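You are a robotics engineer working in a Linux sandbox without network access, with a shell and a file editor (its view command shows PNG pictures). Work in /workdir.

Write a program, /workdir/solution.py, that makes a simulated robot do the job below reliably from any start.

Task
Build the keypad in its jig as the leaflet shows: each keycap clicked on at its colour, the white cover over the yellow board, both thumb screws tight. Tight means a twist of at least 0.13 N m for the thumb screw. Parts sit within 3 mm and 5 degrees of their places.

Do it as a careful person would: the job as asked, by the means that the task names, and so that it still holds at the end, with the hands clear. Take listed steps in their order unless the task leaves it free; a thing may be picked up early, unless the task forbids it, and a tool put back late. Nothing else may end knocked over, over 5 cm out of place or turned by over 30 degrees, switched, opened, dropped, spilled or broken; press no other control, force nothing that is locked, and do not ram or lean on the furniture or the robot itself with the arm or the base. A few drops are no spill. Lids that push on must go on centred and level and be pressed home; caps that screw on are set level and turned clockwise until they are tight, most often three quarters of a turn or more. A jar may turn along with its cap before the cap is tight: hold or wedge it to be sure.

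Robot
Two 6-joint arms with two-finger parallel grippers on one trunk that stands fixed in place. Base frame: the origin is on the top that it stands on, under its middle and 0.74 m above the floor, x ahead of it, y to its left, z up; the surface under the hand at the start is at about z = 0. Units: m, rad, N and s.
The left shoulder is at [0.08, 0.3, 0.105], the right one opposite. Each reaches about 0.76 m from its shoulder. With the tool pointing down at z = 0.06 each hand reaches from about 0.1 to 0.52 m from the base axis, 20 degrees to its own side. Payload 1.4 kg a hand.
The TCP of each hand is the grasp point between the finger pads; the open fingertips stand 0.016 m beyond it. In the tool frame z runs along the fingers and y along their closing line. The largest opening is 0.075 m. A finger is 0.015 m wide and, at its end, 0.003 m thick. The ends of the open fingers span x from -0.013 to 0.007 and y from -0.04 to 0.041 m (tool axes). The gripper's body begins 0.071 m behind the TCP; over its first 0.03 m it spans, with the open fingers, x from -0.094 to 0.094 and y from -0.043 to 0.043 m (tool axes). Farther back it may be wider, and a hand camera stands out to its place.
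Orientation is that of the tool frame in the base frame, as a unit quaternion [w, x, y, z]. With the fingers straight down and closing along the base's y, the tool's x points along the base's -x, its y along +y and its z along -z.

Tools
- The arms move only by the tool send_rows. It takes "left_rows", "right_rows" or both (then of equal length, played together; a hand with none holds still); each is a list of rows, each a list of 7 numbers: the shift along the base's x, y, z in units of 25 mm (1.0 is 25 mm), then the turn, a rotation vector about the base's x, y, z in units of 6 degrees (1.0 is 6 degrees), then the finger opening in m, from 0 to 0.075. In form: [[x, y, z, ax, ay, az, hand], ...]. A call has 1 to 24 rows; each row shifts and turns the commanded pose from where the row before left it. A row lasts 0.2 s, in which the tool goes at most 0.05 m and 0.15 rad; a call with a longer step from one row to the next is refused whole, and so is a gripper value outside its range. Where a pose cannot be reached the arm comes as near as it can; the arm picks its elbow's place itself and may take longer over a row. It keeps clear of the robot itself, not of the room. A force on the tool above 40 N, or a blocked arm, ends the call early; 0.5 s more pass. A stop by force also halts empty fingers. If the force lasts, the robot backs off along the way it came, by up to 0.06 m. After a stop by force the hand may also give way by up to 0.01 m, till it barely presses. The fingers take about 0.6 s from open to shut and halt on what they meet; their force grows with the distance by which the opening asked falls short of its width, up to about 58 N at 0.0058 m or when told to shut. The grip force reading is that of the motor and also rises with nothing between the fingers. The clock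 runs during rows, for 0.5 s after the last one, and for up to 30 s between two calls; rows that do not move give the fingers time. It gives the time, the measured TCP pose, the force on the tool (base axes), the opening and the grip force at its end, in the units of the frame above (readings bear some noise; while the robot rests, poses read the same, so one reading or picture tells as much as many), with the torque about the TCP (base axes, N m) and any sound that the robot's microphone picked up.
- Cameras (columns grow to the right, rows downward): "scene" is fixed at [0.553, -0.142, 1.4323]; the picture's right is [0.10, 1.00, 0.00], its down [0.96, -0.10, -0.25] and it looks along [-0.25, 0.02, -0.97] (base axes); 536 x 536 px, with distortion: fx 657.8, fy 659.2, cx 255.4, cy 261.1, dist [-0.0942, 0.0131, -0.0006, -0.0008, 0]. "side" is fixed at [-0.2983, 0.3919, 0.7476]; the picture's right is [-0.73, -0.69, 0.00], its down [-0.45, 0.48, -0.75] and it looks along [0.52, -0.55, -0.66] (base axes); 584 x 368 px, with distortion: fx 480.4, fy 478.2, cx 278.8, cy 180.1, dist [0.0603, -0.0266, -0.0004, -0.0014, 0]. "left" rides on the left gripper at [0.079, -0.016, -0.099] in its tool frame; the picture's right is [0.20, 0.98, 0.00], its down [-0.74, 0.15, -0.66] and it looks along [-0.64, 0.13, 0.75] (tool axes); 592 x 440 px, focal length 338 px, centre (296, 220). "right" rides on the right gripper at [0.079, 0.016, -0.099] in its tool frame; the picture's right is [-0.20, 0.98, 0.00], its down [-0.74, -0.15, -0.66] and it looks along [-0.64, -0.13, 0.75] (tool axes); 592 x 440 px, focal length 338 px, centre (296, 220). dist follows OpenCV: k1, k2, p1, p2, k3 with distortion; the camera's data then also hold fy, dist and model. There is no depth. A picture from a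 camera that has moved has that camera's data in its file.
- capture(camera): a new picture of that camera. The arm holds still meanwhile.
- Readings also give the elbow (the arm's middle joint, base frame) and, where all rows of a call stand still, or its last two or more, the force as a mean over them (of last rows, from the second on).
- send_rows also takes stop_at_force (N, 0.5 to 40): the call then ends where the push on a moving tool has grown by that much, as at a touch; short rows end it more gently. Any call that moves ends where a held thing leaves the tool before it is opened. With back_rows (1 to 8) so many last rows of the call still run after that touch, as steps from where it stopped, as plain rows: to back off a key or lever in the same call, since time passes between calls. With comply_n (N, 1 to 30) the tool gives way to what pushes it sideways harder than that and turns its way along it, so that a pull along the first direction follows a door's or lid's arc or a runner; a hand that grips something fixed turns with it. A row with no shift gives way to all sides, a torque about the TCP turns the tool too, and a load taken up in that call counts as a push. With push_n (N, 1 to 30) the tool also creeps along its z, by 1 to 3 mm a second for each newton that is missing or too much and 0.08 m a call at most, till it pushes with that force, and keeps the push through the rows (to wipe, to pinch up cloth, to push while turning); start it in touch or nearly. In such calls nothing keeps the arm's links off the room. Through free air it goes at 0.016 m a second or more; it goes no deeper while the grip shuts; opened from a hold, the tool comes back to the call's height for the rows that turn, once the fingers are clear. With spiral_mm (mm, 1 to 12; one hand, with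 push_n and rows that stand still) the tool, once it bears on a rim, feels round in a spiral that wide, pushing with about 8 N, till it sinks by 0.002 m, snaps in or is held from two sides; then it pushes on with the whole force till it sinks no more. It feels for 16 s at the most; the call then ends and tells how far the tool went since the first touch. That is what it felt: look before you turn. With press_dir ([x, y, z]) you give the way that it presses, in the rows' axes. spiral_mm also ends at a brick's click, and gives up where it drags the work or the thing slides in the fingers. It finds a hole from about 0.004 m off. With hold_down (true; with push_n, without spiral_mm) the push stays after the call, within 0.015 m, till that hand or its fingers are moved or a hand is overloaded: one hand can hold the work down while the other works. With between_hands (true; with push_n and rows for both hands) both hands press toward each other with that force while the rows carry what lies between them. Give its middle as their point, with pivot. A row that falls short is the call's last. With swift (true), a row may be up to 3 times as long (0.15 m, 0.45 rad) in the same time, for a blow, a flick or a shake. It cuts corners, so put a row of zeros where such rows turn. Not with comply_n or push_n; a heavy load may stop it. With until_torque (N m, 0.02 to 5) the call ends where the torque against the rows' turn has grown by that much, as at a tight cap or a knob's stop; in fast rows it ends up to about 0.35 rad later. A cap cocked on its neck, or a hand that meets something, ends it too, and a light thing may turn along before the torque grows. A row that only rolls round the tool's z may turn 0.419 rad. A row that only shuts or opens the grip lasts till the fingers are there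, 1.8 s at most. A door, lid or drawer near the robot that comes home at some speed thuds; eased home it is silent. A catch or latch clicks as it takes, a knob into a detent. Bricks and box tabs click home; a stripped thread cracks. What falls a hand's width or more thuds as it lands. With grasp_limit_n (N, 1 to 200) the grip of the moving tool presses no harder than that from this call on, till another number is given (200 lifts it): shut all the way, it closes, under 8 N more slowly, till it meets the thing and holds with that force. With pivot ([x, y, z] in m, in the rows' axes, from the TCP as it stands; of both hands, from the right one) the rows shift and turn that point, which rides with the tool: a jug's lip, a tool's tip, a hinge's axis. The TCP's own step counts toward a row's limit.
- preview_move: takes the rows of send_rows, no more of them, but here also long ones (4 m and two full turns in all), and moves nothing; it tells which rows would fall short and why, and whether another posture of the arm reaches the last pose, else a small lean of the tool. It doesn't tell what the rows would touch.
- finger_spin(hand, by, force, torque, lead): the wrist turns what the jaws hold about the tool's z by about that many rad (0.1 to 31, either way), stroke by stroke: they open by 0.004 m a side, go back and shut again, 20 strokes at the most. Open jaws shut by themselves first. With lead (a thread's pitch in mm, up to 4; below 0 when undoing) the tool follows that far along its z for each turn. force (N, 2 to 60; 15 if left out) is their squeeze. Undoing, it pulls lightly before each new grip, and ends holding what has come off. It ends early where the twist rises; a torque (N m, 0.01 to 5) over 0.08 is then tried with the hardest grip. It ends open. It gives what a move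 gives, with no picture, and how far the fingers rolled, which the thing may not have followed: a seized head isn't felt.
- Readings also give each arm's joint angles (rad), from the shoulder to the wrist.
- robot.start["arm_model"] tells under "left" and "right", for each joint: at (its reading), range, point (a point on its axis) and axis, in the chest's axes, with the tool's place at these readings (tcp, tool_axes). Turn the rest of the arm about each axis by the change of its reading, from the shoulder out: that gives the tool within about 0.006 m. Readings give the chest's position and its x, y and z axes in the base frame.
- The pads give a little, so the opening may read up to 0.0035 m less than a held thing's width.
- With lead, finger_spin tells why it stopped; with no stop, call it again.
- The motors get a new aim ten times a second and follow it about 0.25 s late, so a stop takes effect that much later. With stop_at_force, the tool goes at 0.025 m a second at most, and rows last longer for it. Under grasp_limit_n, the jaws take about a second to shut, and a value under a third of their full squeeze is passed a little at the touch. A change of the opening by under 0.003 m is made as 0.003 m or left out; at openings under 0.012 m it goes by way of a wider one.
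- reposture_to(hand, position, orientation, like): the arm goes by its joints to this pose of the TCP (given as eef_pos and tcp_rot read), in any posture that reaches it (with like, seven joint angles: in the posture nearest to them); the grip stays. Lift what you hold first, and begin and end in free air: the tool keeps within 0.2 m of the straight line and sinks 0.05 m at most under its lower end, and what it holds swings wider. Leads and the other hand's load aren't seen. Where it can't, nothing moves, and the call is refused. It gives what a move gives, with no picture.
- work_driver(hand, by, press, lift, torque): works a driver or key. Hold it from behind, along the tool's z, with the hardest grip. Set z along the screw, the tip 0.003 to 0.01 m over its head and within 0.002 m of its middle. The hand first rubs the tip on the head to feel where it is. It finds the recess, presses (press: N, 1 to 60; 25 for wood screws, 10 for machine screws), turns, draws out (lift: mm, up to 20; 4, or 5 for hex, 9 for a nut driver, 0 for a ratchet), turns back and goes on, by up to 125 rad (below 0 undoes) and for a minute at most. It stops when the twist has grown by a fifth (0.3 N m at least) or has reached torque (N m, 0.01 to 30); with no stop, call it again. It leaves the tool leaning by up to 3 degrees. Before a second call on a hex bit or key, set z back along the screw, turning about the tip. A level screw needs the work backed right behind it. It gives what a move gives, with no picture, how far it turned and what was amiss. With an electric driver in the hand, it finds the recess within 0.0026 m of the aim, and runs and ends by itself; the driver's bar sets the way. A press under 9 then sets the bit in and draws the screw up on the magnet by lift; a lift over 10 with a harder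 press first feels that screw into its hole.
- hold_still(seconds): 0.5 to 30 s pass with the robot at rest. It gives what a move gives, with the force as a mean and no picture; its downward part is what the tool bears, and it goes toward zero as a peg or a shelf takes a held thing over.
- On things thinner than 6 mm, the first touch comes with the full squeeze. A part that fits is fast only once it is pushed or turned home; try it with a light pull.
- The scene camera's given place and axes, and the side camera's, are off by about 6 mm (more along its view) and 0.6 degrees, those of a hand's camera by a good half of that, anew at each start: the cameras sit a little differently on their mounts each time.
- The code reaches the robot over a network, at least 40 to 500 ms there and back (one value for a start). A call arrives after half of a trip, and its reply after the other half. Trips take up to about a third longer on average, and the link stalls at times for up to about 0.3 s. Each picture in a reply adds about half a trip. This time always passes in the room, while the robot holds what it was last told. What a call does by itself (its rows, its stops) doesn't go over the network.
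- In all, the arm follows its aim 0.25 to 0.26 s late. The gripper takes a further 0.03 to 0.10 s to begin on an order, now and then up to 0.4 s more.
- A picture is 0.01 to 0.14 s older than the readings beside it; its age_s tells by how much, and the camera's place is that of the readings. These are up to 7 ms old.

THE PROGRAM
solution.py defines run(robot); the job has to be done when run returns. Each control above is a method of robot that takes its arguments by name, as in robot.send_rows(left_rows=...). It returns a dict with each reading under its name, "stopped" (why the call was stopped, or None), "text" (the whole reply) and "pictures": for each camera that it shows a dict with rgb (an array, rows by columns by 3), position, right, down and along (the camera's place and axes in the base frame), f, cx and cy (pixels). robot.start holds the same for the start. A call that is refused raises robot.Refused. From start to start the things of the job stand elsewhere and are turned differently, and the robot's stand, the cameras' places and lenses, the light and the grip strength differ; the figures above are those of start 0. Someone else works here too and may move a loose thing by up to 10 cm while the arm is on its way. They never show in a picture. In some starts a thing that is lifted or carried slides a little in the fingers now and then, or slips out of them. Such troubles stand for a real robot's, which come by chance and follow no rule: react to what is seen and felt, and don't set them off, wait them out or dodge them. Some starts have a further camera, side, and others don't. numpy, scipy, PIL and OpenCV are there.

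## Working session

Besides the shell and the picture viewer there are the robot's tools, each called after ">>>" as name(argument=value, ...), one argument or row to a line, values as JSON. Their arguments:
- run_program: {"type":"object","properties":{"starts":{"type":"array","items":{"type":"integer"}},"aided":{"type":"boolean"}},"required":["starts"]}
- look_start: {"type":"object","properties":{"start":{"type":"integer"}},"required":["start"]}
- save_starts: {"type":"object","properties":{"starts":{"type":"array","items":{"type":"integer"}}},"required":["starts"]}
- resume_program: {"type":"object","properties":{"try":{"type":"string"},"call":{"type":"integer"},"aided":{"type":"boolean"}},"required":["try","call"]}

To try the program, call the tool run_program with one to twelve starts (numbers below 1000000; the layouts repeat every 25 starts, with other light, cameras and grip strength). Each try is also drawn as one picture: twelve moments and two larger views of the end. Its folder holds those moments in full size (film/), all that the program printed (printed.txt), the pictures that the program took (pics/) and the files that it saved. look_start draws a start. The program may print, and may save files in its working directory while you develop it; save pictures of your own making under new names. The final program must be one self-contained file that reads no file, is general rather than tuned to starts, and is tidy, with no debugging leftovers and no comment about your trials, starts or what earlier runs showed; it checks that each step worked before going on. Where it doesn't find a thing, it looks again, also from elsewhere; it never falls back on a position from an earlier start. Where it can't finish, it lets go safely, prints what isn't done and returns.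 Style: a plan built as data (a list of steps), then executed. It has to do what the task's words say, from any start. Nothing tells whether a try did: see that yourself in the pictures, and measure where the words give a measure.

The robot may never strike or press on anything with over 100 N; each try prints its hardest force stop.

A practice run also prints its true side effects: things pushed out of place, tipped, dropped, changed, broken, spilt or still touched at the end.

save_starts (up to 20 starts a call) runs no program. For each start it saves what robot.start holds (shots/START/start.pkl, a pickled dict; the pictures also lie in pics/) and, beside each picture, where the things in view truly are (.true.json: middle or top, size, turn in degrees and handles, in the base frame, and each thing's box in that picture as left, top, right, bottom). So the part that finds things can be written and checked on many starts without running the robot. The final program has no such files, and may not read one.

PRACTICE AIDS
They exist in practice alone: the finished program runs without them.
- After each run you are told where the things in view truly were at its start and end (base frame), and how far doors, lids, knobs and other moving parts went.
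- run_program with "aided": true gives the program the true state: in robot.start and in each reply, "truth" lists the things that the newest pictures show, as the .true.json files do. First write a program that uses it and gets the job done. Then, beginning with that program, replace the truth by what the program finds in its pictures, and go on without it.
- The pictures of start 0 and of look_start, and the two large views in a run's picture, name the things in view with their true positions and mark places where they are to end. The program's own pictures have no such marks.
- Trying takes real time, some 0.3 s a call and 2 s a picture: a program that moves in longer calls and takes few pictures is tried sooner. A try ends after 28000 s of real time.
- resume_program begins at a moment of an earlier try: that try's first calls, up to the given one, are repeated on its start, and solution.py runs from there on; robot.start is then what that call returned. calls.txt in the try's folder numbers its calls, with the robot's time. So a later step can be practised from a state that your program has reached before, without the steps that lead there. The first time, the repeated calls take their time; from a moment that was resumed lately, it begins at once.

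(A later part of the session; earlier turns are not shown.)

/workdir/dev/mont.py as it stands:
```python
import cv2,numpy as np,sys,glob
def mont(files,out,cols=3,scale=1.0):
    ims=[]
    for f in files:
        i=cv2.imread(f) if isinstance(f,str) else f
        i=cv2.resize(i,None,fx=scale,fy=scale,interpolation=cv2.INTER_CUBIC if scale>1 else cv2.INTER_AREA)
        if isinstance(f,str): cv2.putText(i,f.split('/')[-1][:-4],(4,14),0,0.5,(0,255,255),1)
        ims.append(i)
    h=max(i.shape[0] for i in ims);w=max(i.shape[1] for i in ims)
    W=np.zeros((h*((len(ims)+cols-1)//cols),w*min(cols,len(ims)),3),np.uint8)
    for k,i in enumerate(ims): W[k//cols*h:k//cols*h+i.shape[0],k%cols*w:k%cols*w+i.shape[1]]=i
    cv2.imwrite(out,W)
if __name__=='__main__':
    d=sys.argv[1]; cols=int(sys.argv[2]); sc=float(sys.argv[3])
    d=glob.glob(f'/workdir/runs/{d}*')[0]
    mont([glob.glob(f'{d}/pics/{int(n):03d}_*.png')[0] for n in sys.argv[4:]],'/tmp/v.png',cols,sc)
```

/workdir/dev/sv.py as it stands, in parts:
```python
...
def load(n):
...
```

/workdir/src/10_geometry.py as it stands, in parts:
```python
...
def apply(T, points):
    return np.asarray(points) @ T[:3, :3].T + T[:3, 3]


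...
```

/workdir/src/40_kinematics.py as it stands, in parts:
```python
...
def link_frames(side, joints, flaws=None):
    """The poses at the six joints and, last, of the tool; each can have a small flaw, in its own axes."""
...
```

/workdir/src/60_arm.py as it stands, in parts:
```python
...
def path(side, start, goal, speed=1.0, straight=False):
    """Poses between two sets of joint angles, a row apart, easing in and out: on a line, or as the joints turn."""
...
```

```bash
cd /workdir && cat src/74_planner.py; cat dev/debug.py dev/trace.py dev/run1.py dev/mk.sh
```

```text
# ---------------------------------------------------------------- planning

BULK = {n: Shape([(corners, "finger") for corners in solids], 25.0) for n, solids in LINK_SOLIDS.items()}
MAST = Shape([(corners, "finger") for corners in POLE], 99.0)
TIP, SPARE = 0.016, 0.009
LEANS = np.radians([0, 10, -10, 20, -20, 28, -28, 36, -36])
SPINS = np.array([flat(0, 0, yaw) for yaw in np.radians(np.arange(0, 360, 15))])
SPOTS = np.mgrid[-0.2:0.5:0.03, -0.57:0.6:0.03].reshape(2, -1).T


@lru_cache(None)
def finger_points(millimetres):
    fingers = Shape(finger_solids(millimetres), 10.0)
    return np.unique(np.vstack([fingers.corners, fingers.points]), axis=0)


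def holds(kind):
    """The ways to hold a thing, as (cost, the tool's pose in the thing's frame); the tool leans about its closing line."""
    places = [(0, 0)] if kind.round else product((0, np.pi), (0, 0.03, -0.03, 0.055, -0.055))
    for (yaw, along), lean in product(places, LEANS):
        tips = flat(along, 0, yaw, kind.tips + 0.005 * abs(np.sin(lean)))
        yield (lean / 0.3) ** 2 + (along / 0.045) ** 2, tips @ pose(rotation=turn((0, -lean, 0)) @ DOWN) @ pose((0, 0, -TIP))


def above(kind, T):
    """The pose from which the tool goes down to pose T on such a thing."""
    return shifted(T, UP * max(0.025 if kind.round else 0.035, 0.048 + TIP - T[2, 3]))


def strain(joints):
    """The cost of being near the joints' limits or far round with the wrist."""
    return np.maximum(0, 1 - slack(joints) / 0.14) ** 2 * 3 + 0.05 * joints[..., 5] ** 2


class Room:
    """What one arm has to keep clear of while the other is parked."""

    def __init__(self, world, arm, other, walls):
        self.arm, self.walls = arm, ConvexHull(walls).equations
        self.things = [(thing, inverse(thing.T)) for thing in world.things if not thing.holder]
        self.robot = [(BULK[n], inverse(T)) for n, T in enumerate(other.frames(other.parked)) if n in BULK]

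    def gaps(self, joints, opening, load=np.zeros((0, 3)), without=None):
        """How far the arm, with a load's points in its tool frame, is from itself, the table and each other obstacle."""
        frames = self.arm.frames(joints)
        fingers, body, load = (apply(frames[-1], p) for p in (finger_points(round(opening / MM)), BULK[6].points, load))
        hand = np.vstack([fingers, body, load])
        whole = np.vstack([hand] + [apply(frames[n], BULK[n].points) for n in (2, 3, 4)])
        low = whole[whole[:, 2] < 0.1]

        def gap(shape, into, points):
            return shape.distance(apply(into, points)).min(initial=1.0)

        return np.array([
            min(gap(BULK[n], inverse(frames[n]), hand) + 0.025 for n in (0, 2)),
            min(3 * fingers[:, 2].min(), body[:, 2].min() - 0.004, load[:, 2].min(initial=1.0)),
            min(gap(BULK[n], inverse(frames[n]), load) for n in (0, 2)),
            -(whole[:, :2] @ self.walls[:, :2].T + self.walls[:, 2]).max(),
            MAST.distance(whole).min() - 0.005,
            min(gap(shape, into, whole[::2]) for shape, into in self.robot) - 0.03,
            *(gap(LEAFLET.shape, into, whole) - 0.008 if thing.kind is LEAFLET else gap(thing.kind.shape, into, low)
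              for thing, into in self.things if thing is not without)])

    def poses(self, kind, T, hold):
        """The tool's poses in this hold on such a thing at T, with a first guess at the cost of each."""
        poses = T[..., None, :, :] @ SPINS[:None if kind.round else 1] @ hold
        raised = poses + (above(kind, poses.reshape(-1, 4, 4)[0]) - poses.reshape(-1, 4, 4)[0])
        return poses, np.maximum(*(strain(joints_for(self.arm.side, each)) for each in (poses, raised)))

    def cost(self, thing, T, opening):
        """The cost of coming down to pose T on the thing; infinite where that can't be done."""
        joints = np.array([self.arm.joints_at(each, 2) for each in (T, above(thing.kind, T))])
        if slack(joints).min() < 0.035 or any(abs(joints[0] - refused).max() < 0.1 for refused in self.arm.refused):
            return np.inf
        gaps = np.minimum(*(self.gaps(each, opening, without=thing) for each in joints))
        crowding = np.maximum(0, 1 - gaps / np.r_[0.05, np.full(len(gaps) - 1, 0.01)]) ** 2
        return strain(joints).max() + 3 * crowding.sum() if gaps.min() > 0.001 else np.inf

    def stance(self, thing, T, hold):
        """The best pose of the tool in this hold on the thing at T, as (cost, pose)."""
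        poses, guesses = self.poses(thing.kind, T, hold)
        best = np.inf, None
        for n in np.argsort(guesses):
            if guesses[n] > min(best[0] - 0.1, 5):
                break
            cost = self.cost(thing, poses[n], thing.kind.width + SPARE)
            best = (cost, poses[n]) if cost < best[0] else best
        return best

    def raised(self, joints, height):
        """The joints with the tool lifted to that height, and drawn in as far as that takes."""
        posture = posture_of(self.arm.side, link_frames(self.arm.side, joints)[-1])
        for inward in np.arange(0, 0.15, 0.005):
            lifted = joints_for(self.arm.side, pose_of(self.arm.side, posture + (0, -inward, max(0, height - posture[2]), 0, 0, 0)))
            if slack(lifted) > 0.03:
                return lifted
        return joints

    def detours(self, start, goal):
        """Lists of joint angles to pass on the way, the plainest first."""
        yield []
        for height in (0.08, 0.1, 0.125, 0.15):
            yield [self.raised(start, height), self.raised(goal, height)]
        random = np.random.default_rng(0)
        for attempt in range(120):
            ends = [self.raised(joints, height) for height in [random.uniform(0.09, 0.15)] for joints in (start, goal)]
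            swing, roll = ends[0][[0, 5]] + random.uniform(-0.2, 1.2, 2) * (ends[1] - ends[0])[[0, 5]] + random.normal(0, 0.2, 2)
            postures = [(swing, random.uniform(0.2, 0.42), random.uniform(0.1, 0.15), np.pi, 0, each)
                        for each in ([roll] if attempt % 2 else [start[5], goal[5]])]
            middle = [joints_for(self.arm.side, pose_of(self.arm.side, posture)) for posture in postures]
            if slack(np.array(middle)).min() > 0.03:
                yield [ends[0], *middle, ends[1]]

    def route(self, start, goal, opening, load=np.zeros((0, 3)), without=None):
        """The joint angles to pass from start to goal, or None where there is no clear way."""
        ends = np.minimum(*(self.gaps(joints, opening, load, without) for joints in (start, goal)))
        least = np.minimum(np.r_[0.03, np.full(len(ends) - 1, 0.012)], ends - 0.001)

        def clear(a, b):
            count = int(abs(b - a) @ (0.45, 0.3, 0.3, 0.2, 0.2, 0.15) / 0.03) + 1
            shares = np.random.default_rng(0).permutation(count) + 1
            return all((self.gaps(a + (b - a) * share / count, opening, load, without) >= least).all() for share in shares)

        for detour in self.detours(start, goal):
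            stops = [start, *detour, goal]
            if all(clear(a, b) for a, b in zip(stops, stops[1:])):
                return stops[1:]


def load_points(kind, grip):
    return apply(grip, kind.shape.points[::len(kind.shape.points) // (60 if kind.round else 400)])


@dataclass
class Grasp:
    """One arm's hold on a thing at one place."""
    cost: float
    room: Room
    hold: np.ndarray
    T: np.ndarray


def grasps(ways, thing, T):
    """Those of the ways, given as (cost, room, hold), in which the thing at T can be held; the best first."""
    found = []
    for cost, room, hold in sorted(ways, key=lambda way: way[0]):
        more, stance = room.stance(thing, T, hold)
        if more < np.inf:
            found.append(Grasp(cost + more, room, hold, stance))
    return sorted(found, key=lambda grasp: grasp.cost)


def ways_of(found):
    return [(grasp.cost, grasp.room, grasp.hold) for grasp in found]


def footprints(things, rim=0.0):
    """The cells that these things cover, with a rim."""
    cells = np.zeros(CELLS.shape[:2], np.uint8)
    for thing in things:
        outline = cv2.convexHull(np.int32((apply(thing.T, thing.kind.shape.corners)[:, :2] - CELLS[0, 0])[:, ::-1] / CELL))
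        cv2.fillConvexPoly(cells, outline, 1)
        cv2.polylines(cells, [outline], True, 1, 1 + int(2 * rim / CELL))
    return cells > 0


def free_spots(world, thing, table, bare):
    """Poses on the table where the thing would lie clear of everything, with the cost of what is near."""
    free = bare & (within(table, CELLS) > 0.03) & ~footprints(other for other in world.things if other is not thing)
    room = cv2.distanceTransform(np.uint8(free), cv2.DIST_L2, 5) * CELL
    spots = np.array([flat(x, y) for x, y in SPOTS])[:, None] @ SPINS[:1 if thing.kind.round else None]
    spots = spots.reshape(-1, 4, 4)
    length = np.ptp(thing.kind.shape.corners[:, 0]) - thing.kind.width
    spine = np.array([(along, 0, 0, 1) for along in np.linspace(-0.5, 0.5, 9) * (length + 0.03 * (not thing.kind.round))])
    cells = np.clip(np.int32(((spots @ spine.T)[:, :2] - CELLS[0, 0, :, None]) / CELL).transpose(1, 0, 2), 0,
                    np.array(room.shape)[:, None, None] - 1)
    margin = room[cells[0], cells[1]].min(1) - thing.kind.width / 2
    return spots[margin > 0.01], 3 * np.maximum(0, 1 - margin[margin > 0.01] / 0.04) ** 2


def relays(thing, takes, gives, spots, costs):
    """Ways by a spot where one grasp ends and the next begins, as (cost, take, spot, grasp there)."""
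    def guess(found):
        return np.min([grasp.cost + grasp.room.poses(thing.kind, spots, grasp.hold)[1].min(-1) for grasp in found], 0)

    takes, gives = ([grasp for n, grasp in enumerate(found) if sum(g.room is grasp.room for g in found[:n]) < 6]
                    for found in (takes, gives))
    guesses, options = costs + guess(takes) + guess(gives), []
    for n in np.argsort(guesses)[:12]:
        if len(options) >= 3 and guesses[n] > min(option[0] for option in options) - 0.3:
            break
        puts, regrasps = (grasps(ways_of(found), thing, spots[n]) for found in (takes, gives))
        for put in puts[:2] * bool(regrasps):
            take = next(take for take in takes if take.hold is put.hold and take.room is put.room)
            options.append((costs[n] + put.cost + regrasps[0].cost, take, spots[n], put))
    return options


def plan_move(rooms, thing, goal, spots):
    """The next leg in bringing a thing to its goal, as (grasp that takes it, where it goes, grasp there)."""
    ways = [(cost, room, hold) for cost, hold in holds(thing.kind) for room in rooms]
    if thing.holder:
        takes = [Grasp(0.0, next(room for room in rooms if room.arm is thing.holder), inverse(thing.grip), None)]
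    else:
        takes = grasps(ways, thing, thing.T)
    options = [(put.cost, take, goal, put) for take in takes for put in grasps(ways_of([take]), thing, goal)]

    def best(options):
        for _, take, place, put in sorted(options, key=lambda option: option[0])[:8]:
            arm = take.room.arm
            start = arm.joints if thing.holder else arm.joints_at(above(thing.kind, take.T))
            if take.room.route(start, arm.joints_at(above(thing.kind, put.T)), thing.kind.width,
                               load_points(thing.kind, inverse(take.hold)), thing):
                return take, place, put

    leg = best(option for option in options if option[0] < DETOUR + (not thing.holder) * takes[0].cost + 2 * bool(thing.holder))
    if not leg and takes:
        gives = grasps(ways, thing, goal)
        if gives:
            options += [(cost + DETOUR, *rest) for cost, *rest in relays(thing, takes, gives, *spots())]
        leg = best(options)
    if not leg:
        raise Trouble(f"there is no way to bring the {thing.kind.name} to its place")
    return leg


DETOUR = 2.5
# ---- dev only
import pickle as _pk, time as _time, os as _os
np.set_printoptions(precision=1,suppress=True,linewidth=200)
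DBG=dict(n=0,calls=0)
def fmt(T): return f'[{T[0,3]*1e3:.1f} {T[1,3]*1e3:.1f} {T[2,3]*1e3:.1f} yaw {np.degrees(heading(T)):.1f} tilt {np.degrees(tilt(T)):.1f}]'
def six(d): return f'{d[:3]*1e3}{np.degrees(d[3:])}'
def dbg_draw(view,shape,T,others,label):
    if not hasattr(view,'dbg'):
        view.dbg=cv2.resize((255*(view.rgb/255)**0.8).astype(np.uint8)[:,:,::-1],None,fx=2,fy=2,interpolation=cv2.INTER_CUBIC); view.lines=0
    o=Outline(view,shape,T,others,most=1500)
    if len(o.points):
        at,n,off,al=o.search(T,2)
        for p,f,a in zip(at,off,al):
            q=(p+0.5)*2-0.5; cv2.circle(view.dbg,(int(q[0]*16),int(q[1]*16)),14,(0,255,0) if a>0 and abs(f)<1 else (255,0,255),-1,cv2.LINE_AA,4)
    view.lines+=1; cv2.putText(view.dbg,label,(5,26*view.lines),0,0.8,(0,0,255),2)
    _os.makedirs('dbg',exist_ok=True); cv2.imwrite(f'dbg/{getattr(view,"n",0):03d}.jpg',view.dbg)
_match=World.match
def _m(self,view,thing,T,cov):
    f=_match(self,view,thing,T,cov)
    if not DBG.get('quiet'): dbg_draw(view,thing.kind.shape,f.T,self.scene(view,thing),f'{getattr(view,"n",0)} {thing.kind.name} {f.score:.2f} {f.count}')
    return f
World.match=_m
for _c in (Arm,FixedCamera):
    def _wrap(f):
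        def g(self):
            v=f(self); v.n=DBG['calls']; return v
        return g
    _c.capture=_wrap(_c.capture)
class Spy:
    def __init__(s,r): s.r=r; s.start=r.start; s.Refused=r.Refused; s.truth=r.start.get('truth')
    def __getattr__(s,k):
        def f(**kw):
            o=getattr(s.r,k)(**kw); DBG['calls']+=1; s.truth=o.get('truth',s.truth); s.last=o
            if k!='capture':
                extra={x:o[x] for x in o if not x.startswith(('left_','right_','chest','left joints','right joints')) and x not in('clock','text','truth','pictures','stops so far') and not x.startswith('stopped in') and o[x] is not None}
                if extra: print('   call',DBG['calls'],k,extra)
            return o
        return f
import io as _io
class _P(_pk.Pickler):
    def persistent_id(s,o):
        if isinstance(o,Spy): return 'robot'
        if isinstance(o,Kind): return 'K:'+o.name
        if isinstance(o,type) and globals().get(o.__name__) is o and o.__module__==__name__: return 'C:'+o.__name__
class _U(_pk.Unpickler):
    def persistent_load(s,p):
        if p=='robot': return s.robot
        if p[:2]=='C:': return globals()[p[2:]]
        return {k.name:k for k in list(globals().values())+list(CAPS.values()) if isinstance(k,Kind)}[p[2:]]
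def save_ck(obj):
    with open(f'ck{DBG["calls"]:04d}.pkl','wb') as f: _P(f).dump(obj)
    print('CK',DBG['calls'])
def load_ck(robot,run,call):
    import glob
    u=_U(open(glob.glob(f'/workdir/runs/{run}*/ck{call:04d}.pkl')[0],'rb')); u.robot=Spy(robot); DBG['calls']=call
    return u.load()
REC=[]
_play=Arm.play
def _p(self,poses,still=1,**o):
    q0,a0=self.joints,self.aim; r=_play(self,poses,still,**o)
    REC.append(dict(side=self.side,q0=q0,a0=a0,q=self.joints,aim=self.aim,F=self.force,M=np.array(self.reply[self.side+'_wrist_torque']),o=o,n=len(poses),call=DBG['calls'],want=getattr(self,'_want',None))); self._want=None
    with open('rec.pkl','wb') as f: _pk.dump(REC,f)
    return r
Arm.play=_p
_cmd=Arm.command
def _c2(self,j): self._want=j; return _cmd(self,j)
Arm.command=_c2
# ---- dev only: tracing of the job
LOGF=[]
def log(*a):
    with open('log.txt','a') as f: print(f'{DBG["calls"]:4d}',*a,file=f)
def _spy_get(s,k):
    def f(**kw):
        o=getattr(s.r,k)(**kw); DBG['calls']+=1; s.truth=o.get('truth',s.truth); s.last=o
        if k=='preview_move':
            if 'every row' not in o['text']: log('   preview',o['text'][:300].replace('\n',' / '))
        elif k!='capture':
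            DBG['clock']=o['clock']
            extra={x:o[x] for x in o if not x.startswith(('left_','right_','chest','left joints','right joints')) and x not in('clock','text','truth','pictures','stops so far') and not x.startswith('stopped in') and o[x] is not None}
            if extra: log('   call',k,extra)
        return o
    return f
Spy.__getattr__=_spy_get
def _wrapm(cls,name,before=None,after=None):
    f=getattr(cls,name)
    def g(self,*a,**k):
        if before: before(self,*a,**k)
        r=f(self,*a,**k)
        if after: after(self,r,*a,**k)
        return r
    g.__name__=name; setattr(cls,name,g)
SC=[]
def _oa(self,r,view,thing,*a,**k):
    if r.sought: SC.append(f'{thing.kind.name[:5]}{"*" if thing.holder else ""} {r.score:.2f}')
_wrapm(World,'observe',None,_oa); _wrapm(World,'observe_held',None,_oa)
def _la(self,r,arm,*a,**k):
    t=DBG.get('thing'); s=DBG.get('site'); x=''
    if t is not None and t.holder and s is not None: x='off '+six(difference(t.place,s.T@flat(0,0,heading(t.place)-heading(s.T) if t.kind.round else 0)))+f' F {arm.force}'
    elif t is not None: x=fmt(t.place)
    log('   look',' '.join(SC),x); SC.clear()
_wrapm(Job,'look',lambda s,*a,**k:SC.clear(),_la)
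def _pb(self,thing,grasp):
    DBG['thing']=thing; DBG['site']=None
    log(' pick',thing.kind.name,fmt(thing.T),grasp.room.arm.side,f'cost {grasp.cost:.1f} lean {np.degrees(np.arcsin(grasp.T[2,0])):.0f}')
def _pa(self,r,thing,grasp): log('   grip',six(difference(thing.grip,inverse(inverse(thing.T)@grasp.T))),thing.holder.width)
_wrapm(Job,'pick',_pb,_pa)
def _qb(self,thing,site,grasp):
    DBG['thing']=thing; DBG['site']=site; log(' put',thing.kind.name,fmt(site.T),site.force,f'cost {grasp.cost:.1f}')
_wrapm(Job,'put',_qb)
_wrapm(Arm,'push',lambda s,f,**k: log('   before push',six(difference(s.held.place,DBG['site'].T))[:30] if s.held else '',s.force))
def _gb(self,*a,**k): self._c=DBG['calls']
_wrapm(Room,'route',None,lambda s,r,*a,**k: (r is None or len(r)>3) and log('   route',r and len(r)))
def run(robot):
    import traceback
    job=Job(Spy(robot)); first=0
    RES=None
    if RES: job,first=load_ck(robot,*RES)
    for n,(name,skill,args) in list(enumerate(PLAN))[first:]:
        t0=_time.process_time(); log('STEP',name); DBG['quiet']=n==0
        try:
            for k in range(20):
                try: getattr(job,skill.__name__)(*args); break
                except Refusal as e: log('REFUSAL',e)
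        except Exception as e:
            print('FAILED',name,repr(e)); log(traceback.format_exc()); break
        if n==0: log(*[f'{t.kind.name} {fmt(t.T)}\n' for t in job.world.things])
        with open(f'ck{DBG["calls"]:04d}.pkl','wb') as f: _P(f).dump((job,n+1))
        log('CK',f'cpu {_time.process_time()-t0:.0f} clock {DBG["clock"]}')
    else:
        for a in job.arms: job.park(a)
    print('calls',DBG['calls'],'cpu',_time.process_time())
#!/bin/bash
# usage: mk.sh body.py  -> solution.py from the src parts plus a body
cd /workdir; cat src/[0-8]*.py "$@" > solution.py; python3 -m py_compile solution.py
```

```bash
cd /workdir && tail -45 solution.py && cat dev/base.py dev/ed.py && cat > /tmp/a24.py <<'E'
import pickle,glob,numpy as np
np.set_printoptions(precision=1,suppress=True,linewidth=200)
for f in sorted(glob.glob('runs/024_*/D.pkl')):
    D=pickle.load(open(f,'rb')); print(f,len(D))
    if 'start3' in f:
        for tag,q0,c0,q,c,s in D:
            print(f'{tag:4s} dc',(c-c0)*1e3,'dq',(q-q0)*1e3,'lag',(c-q)*1e3,f'{s:.1f}')
E
python3 /tmp/a24.py
```

```text
    def settle(self, T, points=((0, 0, 0.016),), within=0.0006, tries=3):
        """Correct until these points of the tool are where T puts them."""
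        for _ in range(tries):
            if norm(apply(self.T, points) - apply(T, points), axis=1).max() < within:
                break
            self.move(T)


def path(side, start, goal, speed=1.0, straight=False):
    """Poses between two sets of joint angles, a row apart, easing in and out: on a line, or as the joints turn."""
    first, last = (link_frames(side, joints)[-1] for joints in (start, goal))

    def at(share):
        return nudged(first, difference(last, first) * share) if straight else link_frames(side, start + (goal - start) * share)[-1]

    probes = [at(share) for share in np.linspace(0, 1, 7)]
    pieces = np.array([difference(B, A) for A, B in zip(probes, probes[1:])])
    rows = 6 * max(norm(pieces[:, :3], axis=1).max() / 0.045, norm(pieces[:, 3:], axis=1).max() / 0.14) / speed
    pace = np.ones(max(1, int(np.ceil(rows))) + (rows > 1))
    pace[[0, -1]] = 0.5
    return [at(share) for share in np.cumsum(pace) / pace.sum()]


import pickle,time
def run(robot):
    a=Arm(robot,'left'); a.opening=0.02; rnd=np.random.default_rng(1); D=[]; L=lambda q:link_frames('left',q)[-1]
    def go(tag,c,rows,still=1):
        q0,c0=a.joints,a.aim; t0=a.reply['clock']
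        a.play([L(c0+(c-c0)*(n+1)/rows) for n in range(rows)],still=still); D.append((tag,q0,c0,a.joints,a.aim,a.reply['clock']-t0))
    home=joints_for('left',pose_of('left',(-0.6,0.36,0.09,np.pi,0,0.5)))
    go('far',home,10)
    for rows in (1,3,6):
        for k in range(16): go(f's{rows}',home+rnd.normal(0,0.011,6),rows)
    lo=joints_for('left',shifted(L(home),-UP*0.012))
    for rows in (2,4,8):
        for k in range(4):
            go(f'd{rows}',lo,rows); go(f'u{rows}',home+rnd.normal(0,0.004,6),rows)
    for k in range(3):
        a.play([],still=1,push_n=1,press_dir=[0,0,-1]); r=a.reply; print('push',r['stopped'],r['left_eef_pos'])
        t0=r['clock']; o=robot.reposture_to(hand='left',position=r['left_eef_pos'],orientation=r['left_tcp_rot'],like=r['left_joint angles'])
        print('rep',o['clock']-t0,o['left_eef_pos'],o['stopped'],[l for l in o['text'].split('\n') if not l.startswith(('left','right','chest','clock'))])
        a.aim=a.joints; a.note(o)
        for j in range(6): go(f'r{k}',home+rnd.normal(0,0.011,6),3)
    pickle.dump(D,open('D.pkl','wb'))
import glob,json,pickle,sys,os
for _f in sorted(glob.glob('/workdir/src/*.py')):
    exec(compile(open(_f).read(),_f,'exec'))
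from mont import mont
np.set_printoptions(precision=2,suppress=True,linewidth=170)
def loadpic(f):
    j=json.load(open(f[:-4]+'.json')); j['rgb']=cv2.imread(f)[:,:,::-1].copy(); return j
def draw(view,items,scale=2,gamma=1.0,crop=None):
    im=(255*(view.rgb/255)**gamma).astype(np.uint8)[:,:,::-1]
    im=cv2.resize(im,None,fx=scale,fy=scale,interpolation=cv2.INTER_CUBIC)
    for it in items:
        sh,T=it[:2]; o=Outline(view,sh,T,*it[2:],most=2000)
        if len(o.points)==0: continue
        at,n,off,al=o.search(T,2)
        for p,f,a in zip(at,off,al):
            q=(p+0.5)*scale-0.5
            cv2.circle(im,(int(q[0]*16),int(q[1]*16)),int(7*scale),(0,255,0) if a>0 and abs(f)<1 else (255,0,255),-1,cv2.LINE_AA,4)
    if crop: im=im[int(crop[1]*scale):int(crop[3]*scale),int(crop[0]*scale):int(crop[2]*scale)]
    return im
def sub(f,a,b,n=1):
    f=f if '/' in f else __import__('glob').glob(f'/workdir/src/{f}*')[0]
    s=open(f).read(); assert s.count(a)>=1,(f,a); assert n==0 or s.count(a)==n,(f,a,s.count(a)); open(f,'w').write(s.replace(a,b))
def between(f,a,b,new):
    f=f if '/' in f else __import__('glob').glob(f'/workdir/src/{f}*')[0]
    s=open(f).read(); i=s.index(a); j=s.index(b,i) if b else len(s); open(f,'w').write(s[:i]+new+s[j:])
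runs/024_start12/D.pkl 91
runs/024_start3/D.pkl 91
far  dc [-595.4  -89.4  290.3 -194.8   -5.9  514.6] dq [-595.8  -79.3  283.3 -186.4    2.7  499.2] lag [  0.4 -10.1   7.   -8.4  -8.7  15.4] 3.0
s1   dc [  3.8   9.    3.6 -14.3  10.    4.9] dq [  2.1   2.5   5.4 -11.9   1.7   6.6] lag [  2.1  -3.6   5.3 -10.8  -0.5  13.8] 1.2
s1   dc [-9.7 -2.6  0.4 17.6 -9.6  1.1] dq [-8.1 -1.9  3.2  2.9 -3.8  3.5] lag [ 0.5 -4.3  2.5  3.8 -6.3 11.3] 1.4
s1   dc [-2.2 -8.2 -9.3  3.4  0.1 -9.2] dq [-2.5 -7.7 -6.3  3.9 -0.6 -0.8] lag [ 0.8 -4.8 -0.5  3.2 -5.7  2.9] 1.3
s1   dc [-0.5 -1.   5.4 -9.6 13.8 14.3] dq [ 0.6 -3.1  2.6 -1.5  1.9  7.8] lag [-0.3 -2.7  2.3 -4.9  6.2  9.4] 1.3
s1   dc [-21.2 -18.   -2.   -1.6 -11.9  -8.7] dq [-19.2 -18.8   3.3  -2.5  -1.1  -0.4] lag [-2.2 -1.9 -3.  -4.  -4.5  1.2] 1.4
s1   dc [53.1  8.5 -2.2 27.1  4.8  4.9] dq [54.   5.5 -5.3 17.9  1.1  0.2] lag [-3.1  1.1  0.   5.2 -0.9  5.9] 1.3
s1   dc [-29.   -5.9   6.  -21.3 -20.6 -14.8] dq [-28.8  -3.5   4.   -6.  -10.3  -1. ] lag [ -3.3  -1.2   2.1 -10.  -11.2  -8. ] 1.3
s1   dc [ 4.9  7.7 -2.9 -0.1 13.9  1.9] dq [-0.5  1.5  0.4 -7.8 -0.3 -0.5] lag [ 2.   5.  -1.2 -2.4  3.  -5.6] 1.3
s1   dc [  7.3  20.2   4.6 -10.1   7.7   0.1] dq [ 5.1 25.1 -3.3 -1.9  3.  -2.1] lag [  4.2   0.1   6.7 -10.5   7.6  -3.4] 1.3
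s1   dc [  3.1 -21.6   6.5   8.8 -21.8   2.1] dq [  5.6 -17.2   6.9  -1.4  -6.6   2.2] lag [ 1.7 -4.3  6.3 -0.3 -7.6 -3.6] 1.3
s1   dc [ -9.1  14.8 -20.9 -12.   15.9  -1.7] dq [ -5.8   7.4 -12.4  -3.2   5.6   0.3] lag [-1.5  3.1 -2.1 -9.   2.8 -5.6] 1.3
s1   dc [ 2.   5.4 -7.3 15.  11.3  1.9] dq [-0.8  8.3 -9.7  3.   8.1 -0.8] lag [ 1.2  0.2  0.3  2.9  6.  -2.9] 1.3
s1   dc [-11.5  -0.1  20.9   7.1 -17.3 -13. ] dq [-9.9 -0.5 17.5  7.2 -4.7 -9.8] lag [-0.4  0.5  3.7  2.8 -6.6 -6.1] 1.3
s1   dc [  7.7 -13.2   5.7  -7.7 -14.1   3.2] dq [  5.4  -4.7   5.1  -3.8 -10.3   0.9] lag [  1.9  -7.9   4.4  -1.1 -10.5  -3.9] 1.3
s1   dc [ 10.9  12.4 -15.6  -2.1  22.8  18.3] dq [  8.9   4.  -11.3   1.    5.6   1.7] lag [ 4.   0.5  0.1 -4.2  6.7 12.8] 1.4
s1   dc [ -0.1  -4.7   6.   -2.8   6.7 -29.9] dq [-1.9  0.6  0.4  0.8  4.1 -9.1] lag [ 5.8 -4.8  5.7 -7.9  9.3 -8.1] 1.2
s3   dc [-11.2  -2.5 -14.6   6.5 -18.8  34.2] dq [ -2.4  -0.3 -11.5  -0.3   1.4  14.7] lag [ -3.   -6.9   2.6  -1.1 -10.9  11.4] 1.8
s3   dc [  0.1   7.   29.1   0.6  -2.5 -26.1] dq [-3.3 -1.4 29.9 -0.  -8.5 -4.4] lag [  0.5   1.4   1.8  -0.6  -4.8 -10.3] 1.7
s3   dc [ 20.7  -8.6 -21.   -2.6   7.5  26. ] dq [ 21.3  -2.1 -19.8  -0.3   2.8   8. ] lag [-0.1 -5.   0.6 -2.9 -0.1  7.8] 1.7
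s3   dc [-18.9   1.4  -0.3   3.6  -9.3  -2. ] dq [-17.7  -0.5   0.8  -0.2  -2.    0.1] lag [-1.3 -3.2 -0.5  1.  -7.4  5.6] 1.7
s3   dc [ 16.4 -16.9 -19.3   1.6  39.4 -18.3] dq [ 18.2 -17.7 -17.7   0.2  28.6  -1.7] lag [ -3.2  -2.4  -2.1   2.4   3.4 -11. ] 1.7
s3   dc [-30.5  23.3  17.9 -12.4 -31.9  16.9] dq [-32.3  23.7   9.    0.1 -20.8   0.4] lag [ -1.4  -2.8   6.8 -10.1  -7.7   5.5] 1.8
s3   dc [  9.3  -3.4   7.3  -3.7   0.3 -16.3] dq [ 6.6 -2.7  7.7 -2.9 -1.9 -0.6] lag [  1.3  -3.5   6.3 -10.9  -5.5 -10.2] 1.7
s3   dc [  4.5 -15.4 -10.1  25.3   2.9   9.9] dq [  6.4 -14.   -4.1  10.1  -0.4  -0.8] lag [-0.6 -4.9  0.4  4.3 -2.2  0.4] 1.6
s3   dc [  5.6   7.7   9.5 -11.3   3.7 -12.2] dq [ 1.9 -0.2 14.1 -3.9  0.5 -5.3] lag [ 3.   3.  -4.2 -3.2  1.  -6.5] 1.8
s3   dc [  3.5  -1.9  -9.1 -14.6  -7.4  30.7] dq [  7.7   1.  -10.9  -8.2   1.2  14.9] lag [-1.2  0.2 -2.5 -9.6 -7.6  9.3] 1.7
s3   dc [-22.1   8.3 -11.9   9.9  14.2 -20.5] dq [-21.    6.5 -12.6   2.    1.6  -2.2] lag [-2.2  2.  -1.8 -1.7  4.9 -9. ] 1.6
s3   dc [ 6.   0.8 31.2  7.3 11.8  4.9] dq [ 7.2  1.5 23.3  2.7 13.4  0.1] lag [-3.4  1.3  6.2  3.   3.3 -4.2] 1.8
s3   dc [  0.4  -3.9  -8.5  -6.1 -22.   -0.4] dq [ -1.6  -0.6  -1.2   0.4 -12.1   1.1] lag [-1.3 -2.  -1.1 -3.6 -6.6 -5.7] 1.7
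s3   dc [-11.9  10.5  -5.5 -14.1   7.3  12.6] dq [-10.9   9.7 -14.3  -1.6   1.7   0.8] lag [ -2.3  -1.2   7.6 -16.1  -1.    6.1] 1.7
s3   dc [ 23.8  -7.4  -3.9  44.5   2.7 -27. ] dq [ 24.  -10.6   9.3  19.4   0.8  -2. ] lag [ -2.5   2.1  -5.6   9.    0.9 -18.8] 1.7
s3   dc [-14.   -0.8  -6.8 -29.7 -14.7  26. ] dq [-11.    3.1 -13.9 -13.2  -1.1   0.5] lag [ -5.4  -1.8   1.4  -7.5 -12.8   6.7] 1.7
s6   dc [ 19.2 -30.8  17.6 -19.6  17.3 -11.6] dq [ 13.4 -27.1  10.5 -15.5   2.7  -2.9] lag [  0.4  -5.5   8.4 -11.6   1.8  -2. ] 2.3
s6   dc [ -4.6  18.1  19.7  40.  -23.9   2.3] dq [ -4.    7.8  20.7  28.1 -13.6   0.6] lag [-0.2  4.8  7.4  0.3 -8.5 -0.4] 2.3
s6   dc [-13.4  11.5 -34.   -1.7   1.1  -7.4] dq [-15.3  18.5 -30.6   4.1  -0.3  -0.9] lag [ 1.7 -2.2  3.9 -5.6 -7.2 -6.9] 2.3
s6   dc [ 12.9  -6.9  11.3 -26.7   9.2  -9.6] dq [ 14.7  -7.5  15.6 -26.2   1.1  -5.8] lag [ -0.1  -1.6  -0.3  -6.1   0.9 -10.7] 2.4
s6   dc [-10.3   4.8  -1.    6.8  -1.8  21.2] dq [-7.8  2.   0.4 -0.4  0.1  2.8] lag [-2.7  1.2 -1.8  1.1 -0.9  7.6] 2.3
s6   dc [  1.3   0.8  -3.6  -6.4 -10.7  -2.6] dq [ 0.9  4.1 -7.1 -0.9 -2.2 -0.8] lag [-2.3 -2.1  1.7 -4.5 -9.4  5.8] 2.3
s6   dc [ -9.   -6.7  11.3  10.2   9.5 -27.9] dq [ -8.3 -10.   17.7   0.3   2.4 -13.8] lag [-3.   1.2 -4.7  5.5 -2.3 -8.3] 2.3
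s6   dc [ 17.2  11.1 -19.5   4.   -3.3   9.8] dq [ 16.5   6.2 -21.1   6.8  -0.4   0.4] lag [-2.4  6.1 -3.1  2.7 -5.2  1.1] 2.3
s6   dc [ -3.6  -4.8  17.8 -26.1  27.6   5.8] dq [ -3.7  -0.   18.8 -19.7  18.    0.7] lag [-2.3  1.3 -4.1 -3.7  4.5  6.2] 2.4
s6   dc [-18.    8.8  -6.1  21.2 -23.7   6. ] dq [-16.2   2.3  -6.3  10.4  -7.7   5.5] lag [ -4.1   7.8  -3.9   7.1 -11.5   6.7] 2.3
s6   dc [ 19.6 -15.   11.4  -8.7  -5.8   1.5] dq [20.  -3.8  6.4  3.7 -3.7  8.3] lag [ -4.4  -3.4   1.1  -5.4 -13.7  -0.1] 2.3
s6   dc [  2.2   5.7 -17.   12.   -9.8 -12.2] dq [ -3.7   1.3 -14.1   3.4 -12.5  -3.7] lag [  1.5   0.9  -1.8   3.3 -11.   -8.6] 2.4
s6   dc [ -4.5 -12.5   9.8  -7.4  29.2   1.3] dq [-0.3 -9.8 10.8 -1.9 18.  -0.4] lag [-2.7 -1.7 -2.7 -2.3  0.3 -7. ] 2.3
s6   dc [ -7.3  18.6 -27.3  34.7 -17.6   2. ] dq [ -9.4  11.9 -25.6  24.2  -9.5  -0.5] lag [-0.6  5.  -4.5  8.2 -7.8 -4.5] 2.3
s6   dc [ 16.4  -4.1   7.5 -27.2  17.1   3.1] dq [ 16.6   1.6   5.7 -11.6   7.8   0.5] lag [-0.8 -0.7 -2.7 -7.3  1.5 -1.9] 2.3
s6   dc [-12.6   5.8   9.6  -2.1  -7.2  -2.5] dq [-9.6  0.6  9.4 -4.  -1.7 -0.7] lag [-3.8  4.5 -2.6 -5.4 -4.  -3.7] 2.3
d2   dc [  3.1   0.   50.6 -50.8  -2.2   7.4] dq [ -1.2  -2.2  50.3 -50.   -2.1   1.6] lag [ 0.5  6.7 -2.3 -6.2 -4.1  2.2] 1.6
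u2   dc [ -5.6  -6.3 -44.1  50.    0.6   3.1] dq [ -2.5   1.8 -39.6  35.7   1.9   0.2] lag [-2.6 -1.3 -6.8  8.  -5.4  5.1] 1.4
d2   dc [  5.6   6.3  44.1 -50.   -0.6  -3.1] dq [  0.2   1.8  44.4 -36.1  -1.5  -2.6] lag [ 2.8  3.2 -7.1 -5.8 -4.5  4.5] 1.6
u2   dc [  0.5  -4.3 -43.7  48.6   7.1  -1.2] dq [  1.5  -1.5 -40.9  34.3   1.6   1.4] lag [ 1.9  0.4 -9.9  8.5  1.   1.8] 1.5
d2   dc [ -0.5   4.3  43.7 -48.6  -7.1   1.2] dq [  1.3  -1.3  36.4 -31.1  -1.8  -1.4] lag [ 0.1  6.  -2.6 -9.1 -4.3  4.5] 1.6
u2   dc [ -2.4  -6.  -42.5  43.2   0.6  -1.2] dq [  1.    2.  -45.3  35.1   1.6   1. ] lag [-3.3 -2.1  0.1 -1.1 -5.3  2.3] 1.5
d2   dc [  2.4   6.   42.5 -43.2  -0.6   1.2] dq [  0.2   0.2  40.8 -33.    0.4   0.2] lag [ -1.1   3.7   1.8 -11.2  -6.3   3.3] 1.5
u2   dc [  5.8  -5.4 -39.3  49.8  -1.2   5.7] dq [  5.   -8.1 -26.6  30.8  -2.2   3.3] lag [ -0.4   6.4 -10.8   7.8  -5.3   5.7] 1.5
d4   dc [ -5.8   5.4  39.3 -49.8   1.2  -5.7] dq [ -8.9   8.1  33.4 -33.5   0.4  -1.7] lag [ 2.8  3.7 -4.9 -8.5 -4.5  1.6] 1.9
u4   dc [ -2.5  -8.6 -42.1  45.5  -5.6  -0.1] dq [ -0.7  -1.4 -42.5  34.1  -2.5   1. ] lag [ 0.9 -3.5 -4.5  2.9 -7.6  0.5] 1.9
d4   dc [  2.5   8.6  42.1 -45.5   5.6   0.1] dq [  4.7   0.1  38.5 -32.7   2.3   0.3] lag [-1.3  5.  -0.9 -9.9 -4.3  0.4] 1.9
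u4   dc [ -6.7   0.2 -40.9  43.4  -3.6  -1.5] dq [ -4.    0.9 -34.1  25.1   1.6   0.4] lag [-3.9  4.3 -7.7  8.4 -9.5 -1.6] 1.9
d4   dc [  6.7  -0.2  40.9 -43.4   3.6   1.5] dq [  4.5  -0.2  31.2 -22.9  -1.6   0.1] lag [ -1.7   4.3   2.  -12.1  -4.3  -0.1] 1.9
u4   dc [ -0.9  -9.6 -44.3  45.2  -2.1   3.8] dq [ -3.   -1.3 -39.3  30.6  -0.5  -0.3] lag [ 0.4 -4.  -3.   2.6 -5.9  4. ] 1.9
d4   dc [  0.9   9.6  44.3 -45.2   2.1  -3.8] dq [  0.2   1.2  42.6 -35.9   0.4  -0.8] lag [ 1.1  4.3 -1.3 -6.8 -4.2  1.1] 2.0
u4   dc [  4.6  -5.3 -38.7  40.6   2.5  -0.1] dq [  2.4   1.2 -43.5  34.4  -0.4   0.7] lag [ 3.2 -2.2  3.6 -0.5 -1.2  0.2] 1.9
d8   dc [ -4.6   5.3  38.7 -40.6  -2.5   0.1] dq [ -0.3  -2.1  43.9 -33.8   0.4  -0.3] lag [-1.   5.1 -1.6 -7.3 -4.2  0.6] 2.7
u8   dc [  1.9   1.  -49.7  47.   -4.4   2.4] dq [ -2.6   0.3 -45.4  31.2  -2.7   0.1] lag [ 3.5  5.9 -6.   8.5 -5.9  2.9] 2.7
d8   dc [ -1.9  -1.   49.7 -47.    4.4  -2.4] dq [  0.3   0.1  44.6 -30.7   0.7   0.3] lag [ 1.3  4.8 -0.9 -7.8 -2.2  0.2] 2.7
u8   dc [ -5.3  -7.4 -39.8  48.4   0.3  -3.2] dq [ -4.1   0.6 -39.8  37.2  -0.1   0.4] lag [ 0.1 -3.2 -0.9  3.4 -1.8 -3.3] 2.8
d8   dc [  5.3   7.4  39.8 -48.4  -0.3   3.2] dq [  2.9  -3.3  42.3 -34.9   0.2  -1.5] lag [  2.5   7.5  -3.3 -10.1  -2.3   1.4] 2.7
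u8   dc [ -2.2  -1.8 -40.6  39.2   3.4   1.7] dq [ -2.6   4.3 -44.4  28.1  -0.6   1.8] lag [2.9 1.4 0.4 1.1 1.7 1.2] 2.7
d8   dc [  2.2   1.8  40.6 -39.2  -3.4  -1.7] dq [  0.7   0.7  39.6 -30.4   0.5  -2.1] lag [ 4.4  2.5  1.4 -7.8 -2.2  1.6] 2.8
u8   dc [  3.5  -6.7 -37.3  41.7   2.3  -2. ] dq [  6.8  -5.  -27.6  24.6  -0.4  -0.4] lag [ 1.1  0.8 -8.3  9.4  0.5  0. ] 2.7
r0   dc [  5.1  14.1 -20.6  13.   -1.4  15.2] dq [  4.1  14.  -24.9  10.7   2.    2.4] lag [ 1.8 -1.8  5.7  0.7 -3.5 10.9] 1.7
r0   dc [  0.4 -24.5  13.1   8.8  22.9 -31.6] dq [ -1.8 -25.4  20.    4.8  10.  -11.7] lag [ 4.  -0.9 -1.2  4.6  9.5 -8.9] 1.7
r0   dc [-13.7  28.1 -19.9 -21.4 -17.7  29.7] dq [ -9.6  21.2 -19.7  -5.5  -0.2   6.5] lag [ -0.1   6.   -1.4 -11.3  -8.   14.2] 1.7
r0   dc [-1.5 -8.7 16.2 29.9 -5.7 -0.3] dq [-3.2 -3.6 20.   8.  -6.7  4.1] lag [ 1.6  0.8 -5.2 10.7 -7.   9.8] 1.7
r0   dc [ -2.6  -8.   -2.4  -4.2   6.4 -19.2] dq [-0.4 -5.8 -3.6  1.3  1.6 -2.2] lag [-0.6 -1.4 -4.   5.2 -2.2 -7.2] 1.7
r0   dc [ 17.4  10.5  -0.2 -15.4  -8.5 -10.4] dq [ 13.9   6.7  -2.4  -4.1  -4.  -10.5] lag [ 3.   2.4 -1.8 -6.  -6.7 -7.1] 1.8
r1   dc [ -2.4  -3.5 -10.1   5.  -19.6   5.5] dq [ -2.6  -2.5  -6.4  -0.3 -14.5   1.8] lag [ 0.1 -0.6 -4.   5.4 -7.1  2.5] 1.7
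r1   dc [-7.3 19.3 -8.1 -2.  25.5 10.2] dq [-8.9 10.  -0.7  2.2 10.7  1.8] lag [  1.7   8.7 -11.4   1.2   7.7  11. ] 1.7
r1   dc [ 18.2 -32.9  -7.5   2.2 -23.5  -7.7] dq [ 19.2 -21.1 -19.9   5.3  -5.8  -1.3] lag [  0.7  -3.    1.1  -1.8 -10.    4.6] 1.8
r1   dc [-26.   22.6  34.6 -16.4  23.1   4.9] dq [-21.3  15.6  33.6 -11.6   7.9   2. ] lag [-4.   4.   2.1 -6.6  5.1  7.5] 1.7
r1   dc [ 11.4 -10.9 -11.7  14.7  -6.5  -5.2] dq [ 8.5 -4.1 -8.6  4.9 -2.5 -0.4] lag [-1.  -2.8 -1.1  3.2  1.1  2.8] 1.7
r1   dc [12.6 -7.4  5.4 -2.1 12.9 -1.7] dq [10.9 -9.9  7.6 -1.9  3.8  1. ] lag [ 0.7 -0.3 -3.3  3.  10.2  0.1] 1.7
r2   dc [ 8.8  8.4 -8.6 -9.1  0.4  6.2] dq [  6.8  10.4 -16.    1.5  -0.2   0.6] lag [  1.7  -3.8   8.6 -12.1   0.5   5.3] 1.7
r2   dc [-31.3 -14.3  -4.   -0.    5.5  14.6] dq [-30.4 -12.4   5.7  -5.5   1.3   6.3] lag [ 0.7 -5.8 -1.  -6.7  4.7 13.6] 1.7
r2   dc [21.7 16.3  1.4  8.  -2.3  8.3] dq [20.3  7.   2.1  1.1 -1.4  8.7] lag [ 2.1  3.5 -1.7  0.3  3.8 13.2] 1.8
r2   dc [  0.5  -7.    5.1  -5.9 -18.3 -25.5] dq [  0.8  -2.3   1.7  -1.  -10.1  -0.9] lag [  1.8  -1.2   1.7  -4.6  -4.4 -11.4] 1.7
r2   dc [-7.9 23.3  0.2 20.2 28.   2.9] dq [-5.5 15.   5.4  4.9 17.1 -0.9] lag [-0.6  7.1 -3.5 10.7  6.5 -7.6] 1.7
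r2   dc [ 15.5 -12.3  -5.2 -12.  -19.2  -3.4] dq [ 16.1  -1.5 -10.5   4.2  -4.4  -2.9] lag [-1.1 -3.8  1.8 -5.5 -8.3 -8.1] 1.8
runs/024_start8/D.pkl 91
```

```bash
cd /workdir && cat > /tmp/a24.py <<'E'
import sys; sys.path.insert(0,'dev')
from base import *
from scipy.optimize import least_squares
np.set_printoptions(precision=2,suppress=True,linewidth=200)
def tip(q): return apply(link_frames('left',q)[-1],[(0,0,0.016)])[0]
for f in sorted(glob.glob('runs/024_*/D.pkl')):
    D=pickle.load(open(f,'rb'))[1:]; print(f)
    q0,c0,q,c=(np.array([d[k] for d in D]) for k in (1,2,3,4)); tags=np.array([d[0] for d in D])
    def model(p):
        S,sig,b=p[:6]*1e-3,np.abs(p[6:12])*1e-3+1e-5,p[12:18]*1e-3
        # solve for dq: c-(q0+dq)-b = F(dq)
        l0=c0-q0-b; dc=c-c0; s=np.sign(dc+l0-np.clip(l0,-S,S)); lo=np.zeros_like(dc); hi=np.abs(dc)+0.03
        l0c=np.clip(l0,-S,S)
        for _ in range(30):
            m=(lo+hi)/2; F=s*S+(l0c-s*S)*np.exp(-m/sig)
            up=s*(l0+dc-s*m-F)>0; lo=np.where(up,m,lo); hi=np.where(up,hi,m)
        return q0+s*m
    r=least_squares(lambda p:(model(p)-q).ravel()*1e3,np.r_[3,5,5,9,9,12,[3]*6,[0]*6],diff_step=1e-2,x_scale=1)
    print(r.x.reshape(3,6)); P=model(r.x); print('res',(P-q).std(0)*1e3)
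    e=np.array([tip(a)-tip(b) for a,b in zip(P,q)])*1e3
    for t in ('s1','s3','s6','d','u','r'):
        m=np.char.startswith(tags,t); print(t,'tip rms',np.sqrt((e[m]**2).mean(0)),' naive',np.sqrt((np.array([tip(a)-tip(b) for a,b in zip(c[m],q[m])])**2).mean(0))*1e3)
    print(np.corrcoef((P-q).T))
E
python3 /tmp/a24.py; python3 - <<'E'
import pickle
s=pickle.load(open('/workdir/shots/3/start.pkl','rb'))
print({k:v for k,v in s.items() if k.startswith('left')})
E
```

```text
runs/024_start12/D.pkl
[[ 1.42  4.39  1.88  6.71  7.53  8.62]
 [ 5.4   2.46 11.52  0.66  1.15  1.31]
 [-1.26  0.43 -2.38 -0.13 -1.68 -0.96]]
res [1.79 2.43 3.66 2.43 1.74 2.02]
s1 tip rms [0.71 0.63 0.5 ]  naive [1.28 1.33 1.  ]
s3 tip rms [0.79 0.82 0.73]  naive [1.63 0.69 1.36]
s6 tip rms [0.56 0.51 0.58]  naive [1.32 1.23 0.8 ]
d tip rms [0.45 0.48 0.67]  naive [1.95 0.8  1.76]
u tip rms [0.88 0.44 0.77]  naive [0.69 0.58 1.49]
r tip rms [0.45 0.52 0.52]  naive [1.21 1.18 1.34]
[[ 1.   -0.04  0.08 -0.09  0.6   0.39]
 [-0.04  1.   -0.7   0.46 -0.09 -0.18]
 [ 0.08 -0.7   1.   -0.66  0.11  0.22]
 [-0.09  0.46 -0.66  1.   -0.09 -0.18]
 [ 0.6  -0.09  0.11 -0.09  1.    0.17]
 [ 0.39 -0.18  0.22 -0.18  0.17  1.  ]]
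runs/024_start3/D.pkl
[[ 1.04  3.18  2.64  6.88  7.47 10.74]
 [-0.01  0.5  42.98  0.88  1.37  1.18]
 [-0.23  0.14 -1.39 -1.81 -1.52  0.74]]
res [2.09 2.66 3.94 2.78 1.88 1.87]
s1 tip rms [0.78 0.81 0.63]  naive [1.15 1.41 1.01]
s3 tip rms [0.79 0.57 0.58]  naive [1.69 0.96 1.11]
s6 tip rms [0.66 0.59 0.79]  naive [0.99 1.46 0.94]
d tip rms [0.75 0.57 0.67]  naive [2.74 0.72 1.49]
u tip rms [0.54 0.65 0.72]  naive [0.75 0.96 1.51]
r tip rms [0.79 0.6  0.66]  naive [1.61 1.27 1.14]
[[ 1.   -0.07 -0.06 -0.01  0.53  0.42]
 [-0.07  1.   -0.72  0.43  0.19 -0.19]
 [-0.06 -0.72  1.   -0.68 -0.1   0.08]
 [-0.01  0.43 -0.68  1.    0.05 -0.08]
 [ 0.53  0.19 -0.1   0.05  1.    0.13]
 [ 0.42 -0.19  0.08 -0.08  0.13  1.  ]]
runs/024_start8/D.pkl
[[ 1.69  5.97  2.69  7.55  7.3   6.89]
 [ 4.28  1.58 -9.63  2.19  1.82  0.92]
 [ 0.42  1.55 -4.91  2.86 -0.84 -0.49]]
res [1.57 2.19 4.38 2.98 2.05 1.97]
s1 tip rms [0.64 0.57 0.81]  naive [1.29 1.4  1.55]
s3 tip rms [0.67 0.75 0.64]  naive [1.85 1.06 1.39]
s6 tip rms [0.5  0.52 0.85]  naive [1.32 1.51 1.12]
d tip rms [0.8  0.78 0.83]  naive [2.5  0.87 1.31]
u tip rms [0.88 0.53 0.86]  naive [0.93 1.1  1.65]
r tip rms [0.97 0.7  0.76]  naive [1.64 1.46 1.35]
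[[ 1.   -0.05  0.02  0.07  0.28  0.35]
 [-0.05  1.   -0.64  0.46 -0.18 -0.03]
 [ 0.02 -0.64  1.   -0.73  0.14  0.06]
 [ 0.07  0.46 -0.73  1.   -0.02 -0.05]
 [ 0.28 -0.18  0.14 -0.02  1.    0.15]
 [ 0.35 -0.03  0.06 -0.05  0.15  1.  ]]
{'left_eef_pos': [0.3989, 0.2968, 0.1314], 'left_tcp_rot': [0.003, -0.005, 1.0, -0.003], 'left_ft_force': [-0.2, -0.8, -0.4], 'left_wrist_torque': [-0.02, 0.02, -0.02], 'left_width': 0.075, 'left_gripper_force': 0.1, 'left_joint angles': [0.003, 0.433, 0.0, 1.269, 1.433, 1.564, 0.014], 'left_elbow': [0.1909, 0.2991, 0.3451]}
```

```bash
cd /workdir && ls runs | tr '\n' ' '; ls runs/006* runs/021_start25* runs/023_start3* | head -60; cat dev/sv.py | head -40
```

```text
003_start3 004_start0 005_start0 006_start0 007_start0 008_start2 009_start2 010_start2 011_start2 012_start2 013_start2 014_start2 015_start2 016_start2 017_start2 018_start2 019_start25 019_start26 019_start28 019_start29 019_start31 019_start33 020_start2 021_start27 021_start30 021_start32 021_start34 021_start35 021_start36 021_start37 021_start38 021_start39 021_start40 022_start41 022_start42 022_start43 022_start44 022_start45 022_start46 022_start47 022_start48 022_start49 023_start2 023_start3 024_start12 024_start3 024_start8 runs/006_start0:
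calls.txt
film
film.png
log.pkl
pics
printed.txt
solution.py

runs/023_start3:
calls.txt
ck0023.pkl
ck0057.pkl
ck0086.pkl
ck0137.pkl
ck0212.pkl
ck0253.pkl
ck0287.pkl
ck0321.pkl
ck0416.pkl
dbg
film
film.png
log.txt
pics
printed.txt
rec.pkl
solution.py
# offline access to survey data
from base import *
sys.path.insert(0,'/tmp')
def unpack(p):
    p=dict(p); p['rgb']=cv2.imdecode(p['rgb'],1); return p
class Fake:
    pass
def starts(): return sorted(int(f.split('_start')[1].split('/')[0]) for f in glob.glob('/workdir/runs/*/survey.pkl') if int(f.split('/')[3][:3])>=19)
def load(n):
    start,log=pickle.load(open(sorted(glob.glob(f'/workdir/runs/*_start{n}/survey.pkl'))[-1],'rb'))
    r=Fake(); r.start=dict(start,pictures={k:unpack(p) for k,p in start['pictures'].items()})
    arms={h:Arm(r,h) for h in SIDES}; cam=FixedCamera(r,'scene',list(arms.values())); views=[]
    views.append(cam.view_of(r.start['pictures']['scene']))
    for h,a in arms.items(): a.calibrate(r.start['pictures'][h]); views.append(a.view_of(r.start['pictures'][h]))
    truth={}
    for h,rep,p,tr in log:
        if h=='scene': v=cam.view_of(unpack(p))
        else: arms[h].note(rep); v=arms[h].view_of(unpack(p))
        views.append(v)
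        for t in (tr['things'] if isinstance(tr,dict) else tr or []): truth[(t['name'],tuple(t['centre']))]=t
    return r,arms,cam,World([*arms.values(),cam]),views,list(truth.values())ls: cannot access 'runs/021_start25*': No such file or directory
```

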